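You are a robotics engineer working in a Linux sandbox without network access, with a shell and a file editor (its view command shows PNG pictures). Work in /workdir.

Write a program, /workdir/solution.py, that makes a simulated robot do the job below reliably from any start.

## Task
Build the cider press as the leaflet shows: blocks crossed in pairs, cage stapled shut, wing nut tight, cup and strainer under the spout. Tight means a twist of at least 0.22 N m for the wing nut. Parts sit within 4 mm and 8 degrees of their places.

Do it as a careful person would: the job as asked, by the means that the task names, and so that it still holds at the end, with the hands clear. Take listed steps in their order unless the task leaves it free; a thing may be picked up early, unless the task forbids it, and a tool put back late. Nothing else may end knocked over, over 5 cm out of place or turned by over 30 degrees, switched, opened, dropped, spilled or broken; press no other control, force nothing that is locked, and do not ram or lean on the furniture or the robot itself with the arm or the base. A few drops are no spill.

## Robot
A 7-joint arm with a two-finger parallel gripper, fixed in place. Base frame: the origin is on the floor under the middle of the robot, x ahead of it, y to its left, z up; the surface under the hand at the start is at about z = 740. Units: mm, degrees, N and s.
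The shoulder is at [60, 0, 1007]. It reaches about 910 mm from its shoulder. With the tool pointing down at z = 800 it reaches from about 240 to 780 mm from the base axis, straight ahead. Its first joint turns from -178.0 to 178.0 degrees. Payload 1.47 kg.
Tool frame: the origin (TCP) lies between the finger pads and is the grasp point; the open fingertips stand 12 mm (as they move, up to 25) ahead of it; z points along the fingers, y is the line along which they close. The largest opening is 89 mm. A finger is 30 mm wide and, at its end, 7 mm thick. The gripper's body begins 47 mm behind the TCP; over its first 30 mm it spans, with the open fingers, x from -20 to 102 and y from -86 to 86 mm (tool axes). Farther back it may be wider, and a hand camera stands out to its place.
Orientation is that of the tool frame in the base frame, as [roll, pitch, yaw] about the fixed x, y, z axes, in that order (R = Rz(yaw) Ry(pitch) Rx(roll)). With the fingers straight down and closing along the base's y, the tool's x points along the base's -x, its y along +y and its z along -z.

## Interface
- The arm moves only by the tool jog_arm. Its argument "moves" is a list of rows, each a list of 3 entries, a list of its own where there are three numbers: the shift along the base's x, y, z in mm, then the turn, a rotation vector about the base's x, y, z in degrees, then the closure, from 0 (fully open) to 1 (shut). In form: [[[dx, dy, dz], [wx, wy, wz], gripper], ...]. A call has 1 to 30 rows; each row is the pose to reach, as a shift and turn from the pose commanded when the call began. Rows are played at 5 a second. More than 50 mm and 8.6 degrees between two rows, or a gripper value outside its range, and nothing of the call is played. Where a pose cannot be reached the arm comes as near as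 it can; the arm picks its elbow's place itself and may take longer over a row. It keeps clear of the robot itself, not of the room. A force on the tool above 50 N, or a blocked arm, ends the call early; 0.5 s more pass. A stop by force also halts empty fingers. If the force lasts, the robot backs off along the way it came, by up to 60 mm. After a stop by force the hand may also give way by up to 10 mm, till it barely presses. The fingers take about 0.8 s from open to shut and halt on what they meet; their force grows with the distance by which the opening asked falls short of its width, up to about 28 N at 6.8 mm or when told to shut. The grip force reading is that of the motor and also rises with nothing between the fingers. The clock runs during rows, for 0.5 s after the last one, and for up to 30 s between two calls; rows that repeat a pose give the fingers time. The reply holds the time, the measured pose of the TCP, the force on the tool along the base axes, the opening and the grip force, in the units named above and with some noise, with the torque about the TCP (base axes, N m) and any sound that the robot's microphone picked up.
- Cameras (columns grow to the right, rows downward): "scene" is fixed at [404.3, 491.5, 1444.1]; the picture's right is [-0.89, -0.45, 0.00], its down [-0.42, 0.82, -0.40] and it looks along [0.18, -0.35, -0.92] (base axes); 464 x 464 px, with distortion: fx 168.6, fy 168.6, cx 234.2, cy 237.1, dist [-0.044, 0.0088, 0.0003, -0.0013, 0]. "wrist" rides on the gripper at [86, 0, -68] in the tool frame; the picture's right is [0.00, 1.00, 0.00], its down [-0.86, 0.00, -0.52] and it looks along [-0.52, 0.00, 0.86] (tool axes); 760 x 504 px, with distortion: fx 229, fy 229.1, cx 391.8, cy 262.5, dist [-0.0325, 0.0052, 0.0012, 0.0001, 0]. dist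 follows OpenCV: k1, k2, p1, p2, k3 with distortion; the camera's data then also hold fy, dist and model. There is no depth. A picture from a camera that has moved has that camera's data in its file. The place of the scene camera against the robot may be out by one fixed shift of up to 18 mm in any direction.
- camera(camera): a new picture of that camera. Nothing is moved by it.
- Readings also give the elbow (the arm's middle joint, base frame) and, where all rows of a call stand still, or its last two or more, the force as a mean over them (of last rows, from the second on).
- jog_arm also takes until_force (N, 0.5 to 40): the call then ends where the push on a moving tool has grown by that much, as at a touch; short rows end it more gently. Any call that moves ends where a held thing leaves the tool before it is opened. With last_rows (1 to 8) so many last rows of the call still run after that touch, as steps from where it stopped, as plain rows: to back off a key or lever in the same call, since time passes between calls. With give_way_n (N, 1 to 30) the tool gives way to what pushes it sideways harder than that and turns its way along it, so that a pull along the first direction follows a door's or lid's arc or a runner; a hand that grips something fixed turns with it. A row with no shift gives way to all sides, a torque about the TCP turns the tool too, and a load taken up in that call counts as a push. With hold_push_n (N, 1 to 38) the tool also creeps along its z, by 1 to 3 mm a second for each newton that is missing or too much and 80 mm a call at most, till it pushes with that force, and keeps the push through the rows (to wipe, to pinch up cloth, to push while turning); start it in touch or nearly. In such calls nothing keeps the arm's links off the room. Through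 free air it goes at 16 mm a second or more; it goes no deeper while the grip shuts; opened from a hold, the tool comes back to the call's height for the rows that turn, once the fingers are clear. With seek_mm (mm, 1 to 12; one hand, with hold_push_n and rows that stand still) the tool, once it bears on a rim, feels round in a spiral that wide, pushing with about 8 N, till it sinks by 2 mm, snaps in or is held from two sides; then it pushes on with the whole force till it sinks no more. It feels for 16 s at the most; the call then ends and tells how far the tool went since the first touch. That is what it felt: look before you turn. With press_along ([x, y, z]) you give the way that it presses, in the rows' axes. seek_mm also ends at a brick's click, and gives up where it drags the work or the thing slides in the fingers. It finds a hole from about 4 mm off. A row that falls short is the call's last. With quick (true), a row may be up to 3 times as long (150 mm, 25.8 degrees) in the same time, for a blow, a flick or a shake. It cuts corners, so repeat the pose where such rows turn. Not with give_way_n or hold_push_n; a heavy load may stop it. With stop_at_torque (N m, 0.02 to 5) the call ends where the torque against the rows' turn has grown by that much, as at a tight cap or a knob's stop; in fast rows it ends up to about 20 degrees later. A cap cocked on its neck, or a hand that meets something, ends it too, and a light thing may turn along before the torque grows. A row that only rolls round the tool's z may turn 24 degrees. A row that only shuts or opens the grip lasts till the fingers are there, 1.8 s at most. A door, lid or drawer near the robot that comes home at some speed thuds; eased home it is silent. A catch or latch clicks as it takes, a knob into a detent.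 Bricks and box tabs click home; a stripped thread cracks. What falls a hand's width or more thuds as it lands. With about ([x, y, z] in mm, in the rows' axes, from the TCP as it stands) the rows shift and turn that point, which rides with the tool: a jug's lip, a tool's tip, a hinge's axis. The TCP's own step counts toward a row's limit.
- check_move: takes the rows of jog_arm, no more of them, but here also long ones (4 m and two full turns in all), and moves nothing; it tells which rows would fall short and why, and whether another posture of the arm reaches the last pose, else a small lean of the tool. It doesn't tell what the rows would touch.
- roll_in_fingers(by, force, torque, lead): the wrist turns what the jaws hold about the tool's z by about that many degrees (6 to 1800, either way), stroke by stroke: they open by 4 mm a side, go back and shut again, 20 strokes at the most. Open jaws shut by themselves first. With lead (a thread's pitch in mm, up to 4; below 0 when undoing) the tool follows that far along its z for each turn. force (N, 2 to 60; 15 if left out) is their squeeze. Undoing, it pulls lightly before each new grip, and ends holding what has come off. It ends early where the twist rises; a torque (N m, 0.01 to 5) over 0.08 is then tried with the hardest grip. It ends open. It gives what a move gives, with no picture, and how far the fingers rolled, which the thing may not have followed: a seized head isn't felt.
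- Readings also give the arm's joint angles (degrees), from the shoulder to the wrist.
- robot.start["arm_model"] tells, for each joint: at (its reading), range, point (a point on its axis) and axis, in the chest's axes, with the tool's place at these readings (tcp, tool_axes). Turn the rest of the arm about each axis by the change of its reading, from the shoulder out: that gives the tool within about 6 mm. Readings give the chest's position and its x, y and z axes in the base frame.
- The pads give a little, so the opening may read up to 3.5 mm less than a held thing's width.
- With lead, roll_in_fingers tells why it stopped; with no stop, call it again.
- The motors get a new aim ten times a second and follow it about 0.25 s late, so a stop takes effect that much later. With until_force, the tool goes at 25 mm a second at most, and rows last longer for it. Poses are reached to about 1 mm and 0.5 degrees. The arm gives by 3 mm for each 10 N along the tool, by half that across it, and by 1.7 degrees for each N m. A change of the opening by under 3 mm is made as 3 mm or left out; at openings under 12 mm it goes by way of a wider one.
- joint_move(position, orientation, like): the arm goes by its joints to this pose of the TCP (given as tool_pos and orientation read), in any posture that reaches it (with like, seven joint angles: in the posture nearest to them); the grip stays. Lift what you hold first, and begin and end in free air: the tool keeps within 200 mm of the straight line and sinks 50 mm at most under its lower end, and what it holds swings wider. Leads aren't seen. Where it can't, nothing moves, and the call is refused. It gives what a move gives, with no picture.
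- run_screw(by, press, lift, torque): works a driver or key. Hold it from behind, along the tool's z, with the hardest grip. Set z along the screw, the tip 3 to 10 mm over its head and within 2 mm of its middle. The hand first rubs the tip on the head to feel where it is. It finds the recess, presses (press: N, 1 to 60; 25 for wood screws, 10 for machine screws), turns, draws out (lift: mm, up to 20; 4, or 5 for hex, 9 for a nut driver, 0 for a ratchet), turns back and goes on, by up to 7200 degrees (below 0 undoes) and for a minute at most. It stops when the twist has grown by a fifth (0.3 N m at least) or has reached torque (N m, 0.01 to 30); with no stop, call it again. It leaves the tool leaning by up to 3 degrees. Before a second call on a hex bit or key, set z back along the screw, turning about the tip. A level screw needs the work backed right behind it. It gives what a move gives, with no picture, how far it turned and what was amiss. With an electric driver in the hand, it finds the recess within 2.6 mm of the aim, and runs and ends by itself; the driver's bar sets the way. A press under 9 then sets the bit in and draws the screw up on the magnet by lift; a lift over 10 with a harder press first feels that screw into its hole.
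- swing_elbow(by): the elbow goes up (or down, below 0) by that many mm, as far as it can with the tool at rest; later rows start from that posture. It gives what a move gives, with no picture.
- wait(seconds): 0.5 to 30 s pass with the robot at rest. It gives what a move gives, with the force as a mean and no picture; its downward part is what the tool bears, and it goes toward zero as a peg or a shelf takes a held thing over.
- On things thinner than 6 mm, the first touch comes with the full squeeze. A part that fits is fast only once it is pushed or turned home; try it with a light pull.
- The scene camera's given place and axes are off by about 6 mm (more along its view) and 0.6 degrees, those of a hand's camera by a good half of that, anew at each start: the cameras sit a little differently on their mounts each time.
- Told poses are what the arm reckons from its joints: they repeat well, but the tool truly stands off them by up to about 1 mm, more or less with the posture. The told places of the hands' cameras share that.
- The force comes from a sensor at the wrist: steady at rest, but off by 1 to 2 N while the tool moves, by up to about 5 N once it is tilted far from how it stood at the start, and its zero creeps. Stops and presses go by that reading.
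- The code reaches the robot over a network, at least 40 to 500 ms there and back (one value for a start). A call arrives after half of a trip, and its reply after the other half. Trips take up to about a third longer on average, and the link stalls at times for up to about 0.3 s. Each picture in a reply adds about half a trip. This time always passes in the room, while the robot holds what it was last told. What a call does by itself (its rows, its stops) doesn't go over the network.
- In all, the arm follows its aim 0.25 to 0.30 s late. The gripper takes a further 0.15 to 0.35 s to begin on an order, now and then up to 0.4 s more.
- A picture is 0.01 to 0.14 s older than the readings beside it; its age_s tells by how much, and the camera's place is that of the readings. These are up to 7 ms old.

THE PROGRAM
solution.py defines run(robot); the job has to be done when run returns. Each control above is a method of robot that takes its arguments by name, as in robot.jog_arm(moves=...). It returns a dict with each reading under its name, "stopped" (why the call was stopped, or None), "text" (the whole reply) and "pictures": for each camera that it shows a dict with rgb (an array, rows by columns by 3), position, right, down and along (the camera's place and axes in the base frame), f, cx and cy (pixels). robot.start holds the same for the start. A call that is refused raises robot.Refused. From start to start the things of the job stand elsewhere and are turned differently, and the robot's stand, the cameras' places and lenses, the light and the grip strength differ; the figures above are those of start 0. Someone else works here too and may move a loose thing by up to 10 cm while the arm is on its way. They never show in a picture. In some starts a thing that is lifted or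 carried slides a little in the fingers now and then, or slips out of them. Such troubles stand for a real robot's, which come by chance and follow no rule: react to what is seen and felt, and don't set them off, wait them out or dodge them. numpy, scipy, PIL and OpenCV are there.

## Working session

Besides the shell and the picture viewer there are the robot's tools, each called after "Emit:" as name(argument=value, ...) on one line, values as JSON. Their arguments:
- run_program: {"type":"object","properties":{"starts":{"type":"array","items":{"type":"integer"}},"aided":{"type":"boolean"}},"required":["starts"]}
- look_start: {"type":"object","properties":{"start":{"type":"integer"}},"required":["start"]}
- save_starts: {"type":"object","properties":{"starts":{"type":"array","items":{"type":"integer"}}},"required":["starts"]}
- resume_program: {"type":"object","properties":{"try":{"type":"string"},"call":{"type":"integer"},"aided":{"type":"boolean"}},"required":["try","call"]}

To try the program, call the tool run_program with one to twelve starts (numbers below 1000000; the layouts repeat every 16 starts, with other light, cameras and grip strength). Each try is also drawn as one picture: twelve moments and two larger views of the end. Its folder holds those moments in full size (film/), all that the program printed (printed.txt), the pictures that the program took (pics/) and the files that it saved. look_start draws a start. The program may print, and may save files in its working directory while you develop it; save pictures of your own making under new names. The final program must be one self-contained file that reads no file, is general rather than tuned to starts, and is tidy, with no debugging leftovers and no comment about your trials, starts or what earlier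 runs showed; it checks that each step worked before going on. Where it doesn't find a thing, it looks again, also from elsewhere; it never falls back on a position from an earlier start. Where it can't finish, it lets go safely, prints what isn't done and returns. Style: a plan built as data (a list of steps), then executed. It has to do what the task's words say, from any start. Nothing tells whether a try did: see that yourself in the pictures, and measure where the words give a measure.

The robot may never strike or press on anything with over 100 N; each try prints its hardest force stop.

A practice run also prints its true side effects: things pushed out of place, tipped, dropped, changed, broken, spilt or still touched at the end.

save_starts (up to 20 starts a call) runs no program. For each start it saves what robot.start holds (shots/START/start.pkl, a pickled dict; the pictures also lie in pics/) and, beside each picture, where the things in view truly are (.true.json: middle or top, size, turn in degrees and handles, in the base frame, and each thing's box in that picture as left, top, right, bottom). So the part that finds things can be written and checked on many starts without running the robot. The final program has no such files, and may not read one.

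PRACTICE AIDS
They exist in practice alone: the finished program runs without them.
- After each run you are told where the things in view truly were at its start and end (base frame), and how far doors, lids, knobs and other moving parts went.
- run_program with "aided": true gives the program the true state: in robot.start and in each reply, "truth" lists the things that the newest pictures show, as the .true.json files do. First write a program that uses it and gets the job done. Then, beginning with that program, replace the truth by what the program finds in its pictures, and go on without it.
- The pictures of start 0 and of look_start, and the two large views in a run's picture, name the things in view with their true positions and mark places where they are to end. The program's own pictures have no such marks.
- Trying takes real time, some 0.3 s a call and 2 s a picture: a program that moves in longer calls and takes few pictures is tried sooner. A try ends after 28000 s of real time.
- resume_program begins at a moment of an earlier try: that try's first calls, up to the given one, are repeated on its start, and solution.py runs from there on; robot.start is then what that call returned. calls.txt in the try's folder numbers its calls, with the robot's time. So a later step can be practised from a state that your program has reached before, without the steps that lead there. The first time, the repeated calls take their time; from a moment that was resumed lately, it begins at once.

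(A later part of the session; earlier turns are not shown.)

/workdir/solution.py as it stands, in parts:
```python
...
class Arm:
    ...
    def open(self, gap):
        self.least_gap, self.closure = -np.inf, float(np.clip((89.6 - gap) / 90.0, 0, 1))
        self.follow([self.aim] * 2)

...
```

View /workdir/runs/042_start127/film.png

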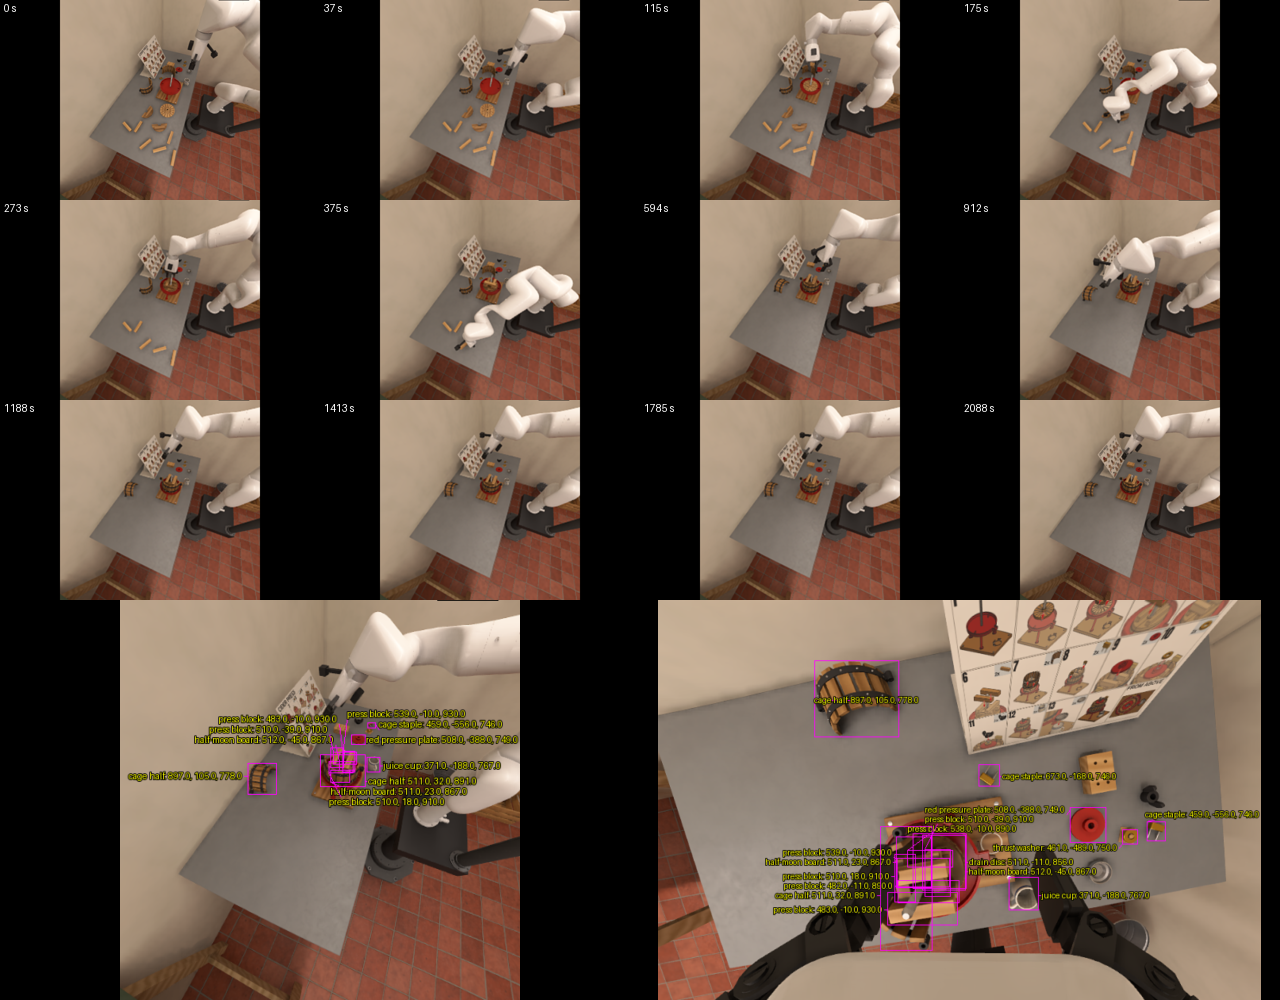

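```bash
cd /workdir; ls runs/042_start127 runs/042_start127/film; ls runs/042_start127/pics | wc -l; cat src/60_build.py
```

```text
runs/042_start127:
calls.txt
film
film.png
pics
printed.txt
solution.py

runs/042_start127/film:
00_0s.png
01_37s.png
02_115s.png
03_175s.png
04_273s.png
05_375s.png
06_594s.png
07_912s.png
08_1188s.png
09_1413s.png
10_1785s.png
11_2088s.png
378


# ------------------------------------------------------------- doing the job

SEEN = 0.4          # the least support at which a close view bears a thing out
TIGHT = 0.4         # N m
MOST_TRIES = 40     # transfers and setbacks in one step
NUDGES = ((0, 0), (0, 0), (-2, 0), (2, 0), (0, 1.6), (0, -1.6), (-4, 0), (4, 0))    # across and along the closing line
OUTLOOKS = (None, 0, 45, -45, 90, -90)      # headings at which to look for the press; first from where the arm is
SWEEPS = ((0, 0.8), (-15, 0.8), (15, 0.68), (-7, 0.8), (7, 0.68), (-22, 0.8), (22, 0.68))   # turn aside, least merit


def error_of(thing, goal):
    """How far, and by what angle, a thing is off its goal; a round thing may be turned any way."""
    by = thing.middle - apply(goal, thing.kind.shape.middle)
    spin = between(goal, thing.pose)[1]
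    if thing.kind is NUT:       # it may meet the thread a little higher or lower
        by[2] /= 2
    return np.linalg.norm(by), np.linalg.norm(spin if thing.kind.period else spin[:2])


class Builder:
    def __init__(self, robot):
        self.arm, self.scene = Arm(robot), Scene()
        self.planner = Planner(self.arm.joints, self.scene, robot.start["pictures"]["scene"]["position"])
        self.first_view = self.arm.view_of(robot.start["pictures"]["wrist"])
        self.trail = []                     # the tool's way back to a safe height, from the top down
        self.outlooks, self.sweeps = cycle(OUTLOOKS), cycle(SWEEPS)
        self.press = self.just_seen = None
        self.load, self.slid = None, False  # the thing in the hand, and whether it has slid there
        self.anchor = self.grip = None      # how it has been held since it last slid, and how the last look saw that

    # getting about

    def over(self, heading, radius, lean):
        """A pose at a safe height, by its heading and distance from the shoulder, with the camera outward."""
        return (shift(*self.arm.joints.shoulder[:2]) @ turn(z=heading) @ shift(radius, 0, SAFE_HEIGHT + 35)
                @ tool_down(0, lean))

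    def heading_of(self, point):
        x, y = (point - self.arm.joints.shoulder)[:2]
        return np.degrees(np.arctan2(y, x)), np.hypot(x, y)

    def easy_pose(self, pose):
        return moved(self.over(self.heading_of(pose[:3, 3])[0], 400, 0), 70 * UP)

    def unwind(self):
        """Brings the arm back to an easy posture in short swings, each at a safe height. Tells whether it got there."""
        now, easy = self.arm.angles, self.arm.joints.solve([self.easy_pose(self.arm.pose)])[0][0]
        postures = np.linspace(now, easy, int(np.abs(easy - now).max() / 12) + 2)[1:]
        poses = self.arm.joints.forward(postures)[0]
        poses[:, 2, 3] = np.maximum(poses[:, 2, 3], SAFE_HEIGHT + 60)
        return [self.arm.swing(pose, posture) for pose, posture in zip(poses, postures)][-1]

    def travel(self, pose, posture=None):
        """Swings at a safe height to a pose up there, if need be by way of poses in easier reach."""
        self.withdraw()
        if self.arm.turned_over:
            self.unwind()
        if self.arm.swing(pose, posture):
            return
        for end in (self.arm.pose, pose):
            self.arm.swing(self.easy_pose(end))
            if self.arm.swing(pose, posture):
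                return
        heading, radius = self.heading_of(pose[:3, 3] - WRIST * pose[:3, 2])
        halt = moved(pose, apply(turn(z=heading), (400 - radius, 0, 20)))
        if not ((self.arm.swing(halt) or self.unwind() and self.arm.swing(halt)) and self.arm.line(pose)):
            raise Setback("the arm finds no way there")

    def descend(self, poses):
        """Goes down by these poses; the last 70 mm slowly, and no farther than to a touch."""
        self.trail = (self.trail or [self.arm.aim]) + poses
        path = [pose for leg in zip([self.arm.aim, *poses], poses) for pose in steps_to(*leg, 5, 1)]
        fast, slow = path[:-14][::-7][::-1], path[-14:] + path[-1:]
        if not (self.arm.follow(fast) and self.arm.follow(slow, until_force=10)):
            raise Setback("the arm was held up on its way down")

    def withdraw(self):
        """Goes back up to a safe height."""
        if self.trail:
            top, *lower = self.trail
            above = [pose for pose in lower[::-1] if pose[2, 3] > self.arm.pose[2, 3] + 1]
            if not self.arm.line(*above, top, settle=0):
                self.arm.line(moved(self.arm.pose, 30 * UP), top, step=15, settle=0)
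            self.trail = []

    # looking

    def look_from(self, poses):
        views = []
        for pose in poses:
            with suppress(Setback):
                self.travel(pose)
                views.append(self.arm.look())
        return views

    def round_press(self, angles):
        """Poses from which the camera faces the tray, by the tool's heading and lean."""
        tray, heading = apply(self.press.pose, FLOOR * UP), self.heading_of(self.press.pose[:3, 3])[0]
        return [shift(*tray) @ tool_down(heading + yaw, lean) @ shift(10, 0, -250) for yaw, lean in angles]

    def calibrate(self, views):
        """Finds, with the help of the things that these views show, where the camera truly sits on the hand."""
        things = [thing for thing in self.scene.things if thing.kind not in (WALL, LEAFLET)]
        for thing in things:
            thing.pose = level(thing.pose)
        if calibrate(things, views, self.scene.screens) < 0.5:
            raise Setback("the pictures don't agree")
        self.arm.mount = views[0].mount
        self.scene.lay_out(self.press.pose)

    def find_press(self):
        """Looks for the press, each time from elsewhere, and gives views of it from all round."""
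        heading = next(self.outlooks)
        views = [self.first_view] if heading is None else self.look_from([self.over(heading, 400, -12)])
        self.scene.things.clear()
        self.scene.search(views, shift(400, 0, TABLE), (400, 650), [PRESS])
        if not self.scene.things:
            raise Setback("the press isn't to be seen from here")
        self.press = self.scene.things[0]
        self.press.pose[2, 3], self.press.built = TABLE, True
        views = self.look_from(self.round_press(((0, -22), (100, 20), (100, -22), (0, 15), (-100, -22), (-100, 20))))
        if len(views) < 3:
            raise Setback("the arm finds no way round the press")
        self.arm.centre_tool(views)
        self.calibrate(views)
        return views

    def survey(self):
        """Looks over the whole table for the things whose places aren't known, each time from elsewhere."""
        aside, least = next(self.sweeps)
        ahead = yaw_of(self.press.pose) + 90 + aside
        views = self.look_from([self.over(ahead + side, 500, -28) for side in (-60, -30, 0, 30, 60)]
                               + [self.over(ahead + side, 340, -8) for side in (55, 0, -55)])
        self.scene.search_table(views, least)
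        return views

    def prepare(self, step):
        near, wide = self.find_press(), self.survey()
        self.calibrate(near + wide)
        self.scene.search_table(wide)
        for _ in range(2):
            if any(len(self.scene.of(kind)) < kind.count for kind in KINDS):
                self.survey()
        for leaflet in self.scene.of(LEAFLET):
            leaflet.built = True
        return True

    def find_again(self, thing):
        """Makes sure where a thing and its neighbours are now; looks from elsewhere if it has gone."""
        views, self.just_seen = [], thing
        if thing.fallen:
            self.withdraw()
            self.arm.open(OPEN)
        for aside, nearer in ((0, 70), (18, 0), (-18, 140)):
            heading, radius = self.heading_of(thing.middle)
            lean = np.interp(radius, (200, 850), (-4, -26))
            for view in self.look_from([self.over(heading + aside, np.clip(radius - nearer, 340, 540), lean)]):
                views.append(view)
                self.scene.update(view, thing.middle)
                if thing.sure and self.scene.best_views(thing.kind, thing.pose, [view], thing):
                    return self.scene.check_heading(thing, view)
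        self.scene.search(views, shift(*thing.middle[:2], TABLE), (300, 300), [thing.kind])
        if not thing.sure:
            self.survey()
        if not thing.sure:
            thing.fallen = True
            raise Setback(f"the {thing.kind.name} isn't to be found")

    def lose(self, thing):
        """Notes that a thing has left the hand, and may lie in any way somewhere under it."""
        self.load = self.grip = None
        thing.pose, thing.way_out = shift(*self.arm.pose[:2, 3], TABLE), ()
        thing.sure, thing.fallen, thing.falls = False, True, thing.falls + 1

    def refit(self, thing, view, leeway):
        """Fits a thing, which may have been moved, to a close view. Tells whether the view bears it out."""
        pose, support = locate(thing.kind.shape, thing.pose, view, leeway, self.scene.bodies(thing), thing.kind.period)
        if support > SEEN:
            thing.pose = pose
            self.scene.check_heading(thing, view)
        return support > SEEN

    def refit_supports(self, place, view):
        """Brings up to date the things that fix a place."""
        for support in place.supports:
            leeway = (1, 1, 0.5, 0.05, 0.05, 0.2) if support is self.press else (3, 3, 0.7, 0.3, 0.3, 3)
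            pose, share = fit(support.kind.shape, support.pose, [view], leeway, self.scene.bodies(support))
            support.pose = pose if share > 0.45 else support.pose

    def refit_load(self):
        """Looks how the load sits in the hand, and gives the view. A slide has to show from a little higher too."""
        thing, anchor = self.load, self.anchor
        for second_look in (False, True):
            if second_look:
                self.arm.line(moved(self.arm.aim, 12 * UP), step=5, until_force=8)
            view = self.arm.look()
            thing.pose, slid = locate_held(thing.kind.shape, view.tool @ inverse(anchor.pose), anchor.point, view,
                                           self.scene.bodies(thing))
            self.grip = replace(anchor, pose=inverse(thing.pose) @ view.tool)
            if not slid:
                return view
        self.anchor, self.slid = self.grip, True
        return view

    def refit_released(self, thing, goal, view, may_catch):
        """Fits a thing that was let go: as it would settle at its goal or, if it may have caught, as it was held."""
        shape, period, others = thing.kind.shape, thing.kind.period, self.scene.bodies(thing)
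        by, spin = between(goal @ shift(*shape.middle), thing.pose @ shift(*shape.middle))
        settled = spun(moved(goal, by * (1, 1, 0)), spin[2], apply(goal, shape.middle) + by)
        pinned = may_catch and thing.kind is STAPLE     # if it is down at all, its holes keep it at its goal
        pose, support = locate(shape, goal if pinned else settled, view, (3, 3, 0.5, 0.3, 0.3, 4), others, period, 0.25)
        if apart(goal, pose)[0] > 2.5 if pinned else may_catch and support < 0.72:
            caught, merit = locate(shape, thing.pose, view, (3, 3, 3, 4, 4, 4), others, period, 0.25)
            higher = apply(caught, shape.middle)[2] > apply(goal, shape.middle)[2] + 1
            if higher and merit > support + (0 if pinned else 0.12):
                pose, support = caught, merit
        thing.pose = pose
        self.scene.check_heading(thing, view)
        return support > SEEN and (thing.kind is not STAPLE or view.shows_brass(apply(pose, STAPLE_HEAD)))

    # carrying

    def grasp(self, thing, grip, way):
        """Goes in along a way, takes hold of a thing and brings it back out."""
        self.arm.rebase()
        inward = empty_handed(way)
        self.arm.line(*inward, step=5, until_force=8)
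        if apart(self.arm.pose, way[-1])[0] > 3:
            self.arm.line(inward[0], step=12, settle=0)
            raise Setback("the fingers met something")
        holding = self.arm.shut(grip.width)
        if thing.kind is BLOCK and thing.falls and abs(self.arm.gap + grip.width - sum(BLOCK_SIDES)) < 0.7:
            quarter = turn(x=90 if grip.width == BLOCK_SIDES[0] else -90)     # it lies on its other side
            thing.pose, holding = thing.pose @ shift(z=10) @ quarter @ shift(z=-10), False
        if not holding:
            self.arm.open(grip.opening if not thing.way_out else grip.release)
            self.arm.line(*inward[-2::-1], step=12, settle=0)
            raise Setback(f"the grip on the {thing.kind.name} failed")
        self.load, self.slid, self.anchor, self.grip = thing, False, grip, grip
        self.arm.line(*way[-2::-1], step=12, settle=0)

    def take(self, thing, transfer):
        grip, visit, place, expected = transfer.grip, transfer.take, transfer.place, thing.pose
        self.travel(visit.climb[-1], visit.posture)
        self.arm.open(grip.opening)
        thing.failed += (grip,)
        self.descend([visit.climb[0], visit.way[0]])
        thing.sure = self.refit(thing, self.arm.look(), (4, 4, 6 if thing.kind is WASHER else 1, 0.5, 0.5, 4))
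        distance, angle = error_of(thing, expected)
        if not thing.sure or distance > 7 or angle > 10:
            if thing.falls:
                thing.sure, thing.fallen = False, True
            elif thing.sure:        # it has been moved, through no fault of the grip
                thing.failed = thing.failed[:-1]
            raise Setback(f"the {thing.kind.name} isn't where it was seen")
        thing.haunts = (thing.pose, thing.way_out), (place.pose(transfer.put.angle), place.way_out())
        correction = between(visit.way[-1], thing.pose @ inverse(expected) @ visit.way[-1])
        self.grasp(thing, grip, [moved(pose, *correction) for pose in visit.way])
        thing.failed = ()

    def skim(self, route):
        """Follows a low route with the load. Tells whether it came to the end."""
        try:
            for first in range(0, len(route), 15):
                if not self.arm.follow(route[first:first + 15]) or self.arm.turned_over:
                    return False
                self.arm.raise_elbow()
            return True
        finally:
            self.trail = self.planner.way_up(self.arm.pose, self.arm.angles, self.load, self.grip)[::-1]

    def carry(self, transfer):
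        """Brings the load to the start of its way into a place: low over the table if that can be, else high."""
        visit = transfer.put
        route = self.planner.route(self.arm.aim, self.arm.angles, visit, self.load, self.grip)
        low = (bool(route) and self.skim(route)
               and self.planner.allows(visit.way, self.arm.angles, self.grip.width, self.scene.bodies(self.load)))
        if not low:
            self.travel(visit.climb[-1], visit.posture)
        self.trail = visit.climb[::-1]
        self.refit_load()
        near = self.way_in(transfer)[0]
        self.descend([near] if low else [moved(visit.climb[0], *between(visit.way[0], near)), near])

    def way_in(self, transfer):
        """The way to a transfer's place for the thing as it now sits in the hand."""
        thing, grip, place = self.load, self.grip, transfer.place
        way = place.way(transfer.put.angle, grip)
        if self.slid and ((thing.kind is STAPLE and place.supports) or not self.planner.allows(
                way, transfer.put.posture, grip.release, self.scene.bodies(thing))):
            raise Setback(f"the {thing.kind.name} has slid too far in the fingers")
        return way

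    def lower(self, transfer):
        """Lowers the load into its place. Where it meets something on the way, lifts it and looks again."""
        slack = transfer.place.slack
        for count, (across, along) in enumerate(NUDGES):
            if self.slid and count >= 4:
                break
            view = self.refit_load()
            self.refit_supports(transfer.place, view)
            closing = view.tool[:3, 1]
            way = [moved(pose, along * closing + across * np.cross(closing, UP)) for pose in self.way_in(transfer)]
            self.arm.rebase()
            self.arm.line(way[0], step=5)
            self.arm.line(*way[1:], step=5, until_force=8)
            short = between(way[-1], self.arm.pose)[0]
            if np.linalg.norm(short[:2]) < slack / 2 and short[2] < slack:
                return way
            self.arm.line(*(pose for pose in way[::-1] if pose[2, 3] > self.arm.pose[2, 3] - 1), step=10, settle=2)
        raise Setback(f"the {self.load.kind.name} doesn't go into its place")

    def let_go(self, transfer, way):
        """Opens the jaws, backs out and looks where the thing has come to rest, unless it was let fall on the table."""
        thing, grip, place = self.load, self.grip, transfer.place
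        thing.pose, thing.way_out = moved(self.arm.pose @ inverse(grip.pose), -place.drop * UP), place.way_out()
        self.just_seen, self.load, self.grip = thing, None, None
        self.arm.open(grip.release)
        self.arm.line(*empty_handed(way[:-1] + [self.arm.aim])[-2::-1], step=15, settle=2)
        if place.drop and not place.supports:
            thing.haunts = ((thing.pose, ()),)
            return self.lose(thing)
        view = self.arm.look()
        if not self.refit_released(thing, place.pose(transfer.put.angle), view, bool(place.supports)):
            self.lose(thing)
            raise Setback(f"the {thing.kind.name} isn't where it was put")
        self.refit_supports(place, view)

    def put(self, transfer, exact=False):
        """Puts the load in a transfer's place; if that has to be exact, sets it right while it is a little off."""
        thing, place = self.load, transfer.place
        self.carry(transfer)
        for most_distance, most_angle in ((2.2, 5), (2.8, 6), (3.4, 7)):
            self.let_go(transfer, self.lower(transfer))
            distance, angle = error_of(thing, place.pose(transfer.put.angle))
            if not exact or (distance < most_distance and angle < most_angle):
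                return self.withdraw()
            if distance > 12 or angle > 15:
                break
            self.grasp(thing, transfer.grip, way_to(thing.pose @ transfer.grip.pose, place.offsets()))
        raise Setback(f"the {thing.kind.name} is off its place")

    def put_aside(self):
        """Frees the hand of a load that couldn't be put in its place."""
        transfer = self.planner.set_down(self.load, self.grip)
        if not transfer:
            raise Setback(f"there is no room to set the {self.load.kind.name} down")
        self.put(transfer)

    def recoil(self):
        """After a slip: opens the jaws, which may have shut on something fixed, and lifts them gently clear."""
        self.arm.open(self.grip.release)
        self.lose(self.load)
        self.arm.line(moved(self.arm.aim, 40 * UP), step=5, until_force=8)

    def shove(self, thing, visit, push):
        """Pushes a thing a little way over the table with the shut fingers."""
        self.travel(visit.climb[-1], visit.posture)
        self.arm.open(0)
        self.descend([visit.climb[0], *visit.way])
        self.arm.line(moved(visit.way[-1], push), step=5, until_force=8)
        self.lose(thing)
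        self.withdraw()

    def make_room(self, thing):
        """Pushes a thing that can't be gripped where it lies toward more room, or moves a part that hems it in."""
        shove = self.planner.shove(thing)
        if shove:
            return self.shove(thing, *shove)
        parts = [other for other in self.scene.things
                 if other is not thing and other.kind.grips and other.sure and not other.built]
        gaps = {other: clearance(apply(other.pose, other.kind.shape.skin), [thing.body], 90) for other in parts}
        for other in sorted(parts, key=gaps.get):
            transfer = gaps[other] < 90 and self.planner.transfer(other, self.planner.free_places(other))
            if transfer:
                self.take(other, transfer)
                return self.put(transfer)
        thing.sure, thing.fallen = False, True      # perhaps it doesn't lie as it seemed to

    def retire(self):
        """Leaves the hand empty and clear of the work. A load that is left is lowered till it touches, and let go."""
        if self.load:
            top = self.arm.pose
            with suppress(Slip):
                self.arm.line(moved(top, (TABLE - top[2, 3]) * UP), step=5, until_force=6)
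            self.arm.open(self.grip.release)
            self.arm.line(top)
        self.withdraw()

    # the steps

    def place_of(self, step):
        halves = [half for half in self.scene.of(CAGE) if half.built]

        def facing_its_mate():
            aside = (inverse(self.press.pose) @ halves[0].pose)[1, 3]
            return self.press.pose @ shift(y=np.clip(aside, -1.5, 1.5)) @ step.pose

        def between_lugs():
            nominal = self.press.pose @ step.pose
            lugs = np.vstack([apply(half.pose, LUGS) for half in halves])
            a, b = lugs[np.argsort(np.linalg.norm(lugs - nominal[:3, 3], axis=1))[:2]]
            x, y, _ = (b - a) @ nominal[:3, :3]
            askew = np.degrees(np.arctan(y / x))
            return shift(*(a + b) / 2) @ turn(z=yaw_of(nominal) + askew - np.clip(askew, -LUG_PLAY, LUG_PLAY))

        def on_the_cup():
            return shift(*self.scene.of(CUP)[0].pose[:3, 3] + CUP_SEAT * UP) @ turn(z=yaw_of(self.press.pose))

        if step.kind is CAGE and halves:
            return Place([self.press, *halves], facing_its_mate, step.period, step.approach)
        if step.kind is STAPLE:
            return Place(halves, between_lugs, step.period, step.approach, slack=12, lying=LYING)
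        if step.kind is STRAINER:
            return Place(self.scene.of(CUP), on_the_cup, step.period, step.approach)
        return Place([self.press], lambda: self.press.pose @ step.pose, step.period, step.approach, step.drop,
                     most_lean=15 if step.kind is NUT else 90)

    def places_for(self, thing, goal):
        """Where a thing may go next: upright if it has toppled, a lying staple into its rest, or else to its goal."""
        if thing.stance.then:
            return self.planner.free_places(thing)
        if thing.kind is STAPLE and thing.pose[2, 2] > 0.7:
            rest = self.choose(REST)
            slots = [Place([rest], lambda x=x: level(rest.pose) @ shift(x, 0, REST_TOP) @ turn(z=90), 180,
                           ((0, 0, LEG - 2),), drop=14, lying=LYING, most_lean=58) for x in (24, -24)]
            return [slot for slot in slots if self.planner.leads_on(thing, slot, goal)] or [goal]
        return [goal]

    def choose(self, kind):
        """The loose thing of a kind to go for: one that is near its place or has fallen, else the handiest."""
        if all(thing.built for thing in self.scene.of(kind)):
            self.survey()
        loose = [thing for thing in self.scene.of(kind) if not thing.built]
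        if not loose:
            raise Setback(f"no {kind.name} is to be found")
        return min(loose, key=lambda thing: (not thing.way_out, thing.setbacks // 3, not thing.falls,
                                             abs(self.heading_of(thing.middle)[1] - 480)))

    def install(self, step):
        """Makes one transfer toward a part's place. Tells whether the part is now there."""
        for thing in self.scene.things:
            if thing.fallen:
                self.find_again(thing)
        thing, goal = self.choose(step.kind), self.place_of(step)
        try:
            if step.kind is STAPLE and thing.pose[2, 2] > 0.7:
                self.find_again(self.choose(REST))
            if thing is not self.just_seen or not thing.sure:
                self.find_again(thing)
            self.just_seen = None
            transfer = len(thing.failed) < 4 and self.planner.transfer(thing, self.places_for(thing, goal))
            if not transfer:
                thing.failed = ()
                self.make_room(thing)
                raise Setback(f"there is no safe grip on the {thing.kind.name}")
            self.take(thing, transfer)
            self.put(transfer, exact=transfer.place is goal)
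        except Setback:
            thing.setbacks += 1
            raise
        thing.built = transfer.place is goal
        return thing.built

    def hub_grip(self, nut, heading):
        """The upright tool's pose on the nut's hub, across its wings, from which a clockwise stroke can start."""
        yaw = heading - 45 + (yaw_of(nut.pose) - heading + 45) % 180
        return shift(*self.press.pose[:2, 3], nut.pose[2, 3]) @ turn(z=yaw) @ NUT.grips[0].pose

    def tighten(self, step):
        """Turns the nut down by half turns, and then by small steps until the twist is enough."""
        nut, heading = self.scene.of(NUT)[0], self.heading_of(self.press.pose[:3, 3])[0]
        seat, idle = apply(self.press.pose, step.pose[:3, 3])[2], []
        start = self.hub_grip(nut, heading)
        self.travel(moved(start, (SAFE_HEIGHT + 25 - start[2, 3]) * UP))
        self.arm.open(76)
        self.descend([moved(start, 30 * UP)])
        for _ in range(20):
            if not self.refit(nut, self.arm.look(), (1, 1, 3, 2, 2, 4)):
                raise Setback("the wing nut isn't seen on the spindle")
            start, left = self.hub_grip(nut, heading), nut.pose[2, 3] - seat
            self.arm.roll(wrap(yaw_of(start) - heading) - wrap(yaw_of(self.arm.pose) - heading), 22)
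            self.arm.rebase()
            self.arm.line(start, step=5, until_force=10)
            idle.append(self.arm.twist)
            if not self.arm.shut(NUT.grips[0].width):
                self.arm.open(76)
                raise Setback("the grip on the wing nut failed")
            self.arm.least_gap = -np.inf
            stroke = wrap(yaw_of(start) - heading) + 95
            free = self.arm.roll(-stroke, 22 if left > 3 else 10, -PITCH * stroke / 360, stop_at_torque=0.15)
            tight = not free and left < 6 and self.wring(np.mean(idle))     # a stop higher up is not its seat
            nut.pose = level(self.arm.pose @ inverse(NUT.grips[0].pose))
            self.arm.open(76)
            if tight:
                self.withdraw()
                return True
        raise Setback("the wing nut doesn't come tight")

    def wring(self, idle):
        """Turns on by small steps, through the hub's slip in the jaws. Tells whether the twist came to be enough."""
        for _ in range(18):
            self.arm.roll(-3.5, 2)
            if self.arm.twist - idle > TIGHT:
                return True
        return False

    def do(self, step):
        """Carries a step out, and mends what goes wrong on the way. Tells whether it is done."""
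        for _ in range(MOST_TRIES):
            try:
                if self.load:
                    self.put_aside()
                elif getattr(self, step.action)(step):
                    return True
            except (Setback, self.arm.robot.Refused) as setback:
                print(f"{step.name}: {setback}")
                if isinstance(setback, Slip):
                    self.recoil()
        return False


def run(robot):
    builder = Builder(robot)
    left = list(dropwhile(builder.do, PLAN))
    builder.retire()
    print("not done: " + ", ".join(step.name for step in left) if left else "the cider press is built")
```

```bash
cd /workdir; python3 - <<'E'
from PIL import Image, ImageDraw
import glob
st=[121,122,123,124,125,126,128,129,130,131,132]
W,H=480,318
m=Image.new('RGB',(W*3,H*4))
for i,s in enumerate(st):
    im=Image.open(f'runs/042_start{s}/film.png').convert('RGB').crop((658,600,1261,1000)).resize((W,H))
    ImageDraw.Draw(im).text((4,4),str(s),fill=(0,0,255))
    m.paste(im,((i%3)*W,(i//3)*H))
m.save('view/ends_042.png')
E
python3 - <<'E'
import numpy as np
# spindle (nut) and the listed end places: blocks (x,y,z,turn), cage halves, staples, cup, strainer
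R={
121:((510,-10),-90,[(511,18,910,-179),(511,-38,910,180),(538,-10,930,-90),(482,-10,930,90)],[(510,-52),(510,31)],[(419,-10),(600,-10)],(510,-154),(510,-142)),
122:((410,140),-90,[(383,138,890,-90),(410,168,910,180),(410,112,910,0),(439,140,930,-90),(382,140,930,90)],[(410,182),(410,99)],[(501,140),(319,140)],(409,-4),(409,8)),
123:((460,-10),-90,[(460,18,910,-180),(489,-10,930,90),(432,-10,930,-90),(460,-37,910,0)],[(460,32),(460,-51)],[(368,-10),(550,-9)],(461,-154),(461,-143)),
124:((474,318),-45,[(455,298,890,135),(455,339,910,-135),(494,299,910,45),(455,298,930,135),(493,338,930,-45)],[(504,288),(445,347)],[(539,382),(410,253)],(576,216),(568,225)),
125:((410,40),-90,[(410,12,910,179),(411,68,910,0),(439,40,930,90),(382,40,930,90)],[(409,-2),(410,82)],[(500,40),(318,40)],(410,-104),(410,-92)),
126:((410,-60),-90,[(411,-32,910,-1),(411,-87,910,1),(383,-59,930,-89),(439,-58,930,90)],[(411,-102),(411,-19)],[(502,-60),(320,-60)],(410,-204),(410,-192)),
128:((460,90),-90,[(432,89,930,90),(460,62,910,179),(488,89,930,-90),(460,118,910,179)],[(462,48),(461,132)],[(370,89),(553,90)],(460,-53),(461,-42)),
129:((410,-60),-90,[(409,-89,910,-2),(411,-33,910,-2),(438,-62,930,-93),(382,-60,930,88)],[(411,-18),(411,-101)],[(502,-59),(320,-60)],(410,-205),(409,-194)),
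130:((460,90),-90,[(460,118,910,180),(488,89,930,90),(433,90,930,90),(460,62,910,-180)],[(460,48),(460,132)],[(369,90),(550,90)],(460,-53),(460,-42)),
131:((410,40),-90,[(413,68,910,180),(438,40,930,90),(412,12,910,-180),(383,40,930,90)],[(410,-2),(410,81)],[(500,40),(318,39)],(410,-104),(410,-92)),
132:((460,-10),-90,[(460,-39,910,-180),(461,17,910,0),(432,-11,930,-90),(488,-11,930,-90)],[(460,-51),(461,32)],[(370,-9),(551,-10)],(461,-154),(461,-141))}
for s,(c,yaw,B,C,S,cup,st) in R.items():
    a=np.radians(yaw); M=np.array([[np.cos(a),np.sin(a)],[-np.sin(a),np.cos(a)]]); L=lambda p:np.abs(M@(np.array(p[:2])-c)); e=lambda p,g:np.linalg.norm(L(p)-g)
    print(s,'block %.1f mm %d deg'%(max(e(b,(28,0) if b[2]==910 else (0,28)) for b in B),max(abs((b[3]-yaw+45)%90-45) for b in B)),'cage %.1f'%max(e(p,(41.5,0)) for p in C),'staple %.1f'%max(e(p,(0,91)) for p in S),'cup %.1f strainer %.1f'%(e(cup,(143.5,0)),e(st,(132,0))))
E
cmp solution.py runs/042_start132/solution.py && echo same-as-tested; grep -n "#" solution.py | grep -iE "start [0-9]|run [0-9]|trial|earlier|debug|todo" | head; grep -n "print(" solution.py; grep -n "^import\|^from" solution.py
```

```text
121 block 1.0 mm 1 deg cage 0.5 staple 1.0 cup 0.5 strainer 0.0
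122 block 2.2 mm 0 deg cage 0.5 staple 0.0 cup 1.1 strainer 1.0
123 block 1.0 mm 0 deg cage 0.5 staple 1.4 cup 1.1 strainer 1.4
124 block 1.4 mm 0 deg cage 0.9 staple 0.7 cup 0.7 strainer 0.7
125 block 1.0 mm 1 deg cage 1.1 staple 1.0 cup 0.5 strainer 0.0
126 block 2.2 mm 1 deg cage 1.1 staple 1.0 cup 0.5 strainer 0.0
128 block 1.0 mm 1 deg cage 2.1 staple 2.0 cup 0.5 strainer 1.0
129 block 2.0 mm 3 deg cage 1.1 staple 1.4 cup 1.5 strainer 2.2
130 block 1.0 mm 0 deg cage 0.5 staple 1.0 cup 0.5 strainer 0.0
131 block 3.0 mm 0 deg cage 0.5 staple 1.4 cup 0.5 strainer 0.0
132 block 1.4 mm 0 deg cage 1.1 staple 1.4 cup 1.1 strainer 1.4
same-as-tested
2295:                print(f"{step.name}: {setback}")
2305:    print("not done: " + ", ".join(step.name for step in left) if left else "the cider press is built")
9:from contextlib import suppress
10:from copy import copy
11:from dataclasses import dataclass, field, replace
12:from functools import cached_property, lru_cache
13:from itertools import cycle, dropwhile, islice, product
14:from operator import itemgetter
16:import cv2
17:import numpy as np
18:from scipy import fft, linalg
19:from scipy.spatial import ConvexHull
20:from scipy.spatial.transform import Rotation
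```

View /workdir/view/ends_042.png

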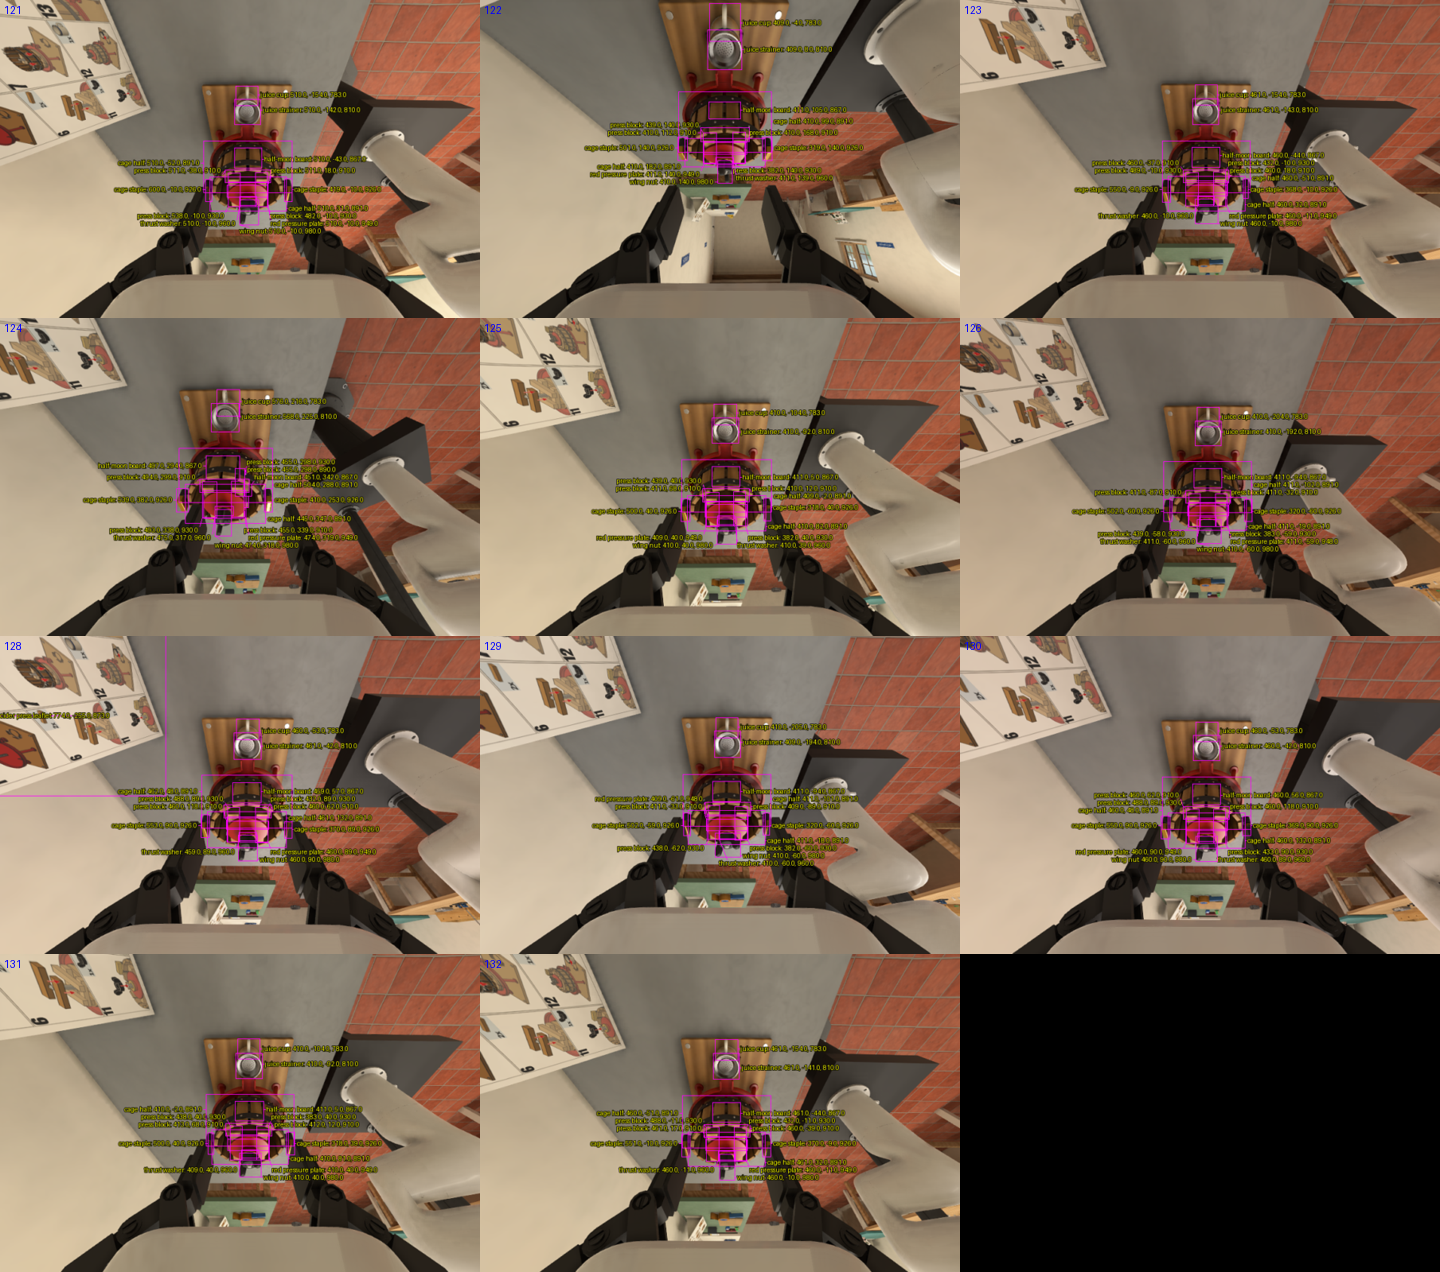

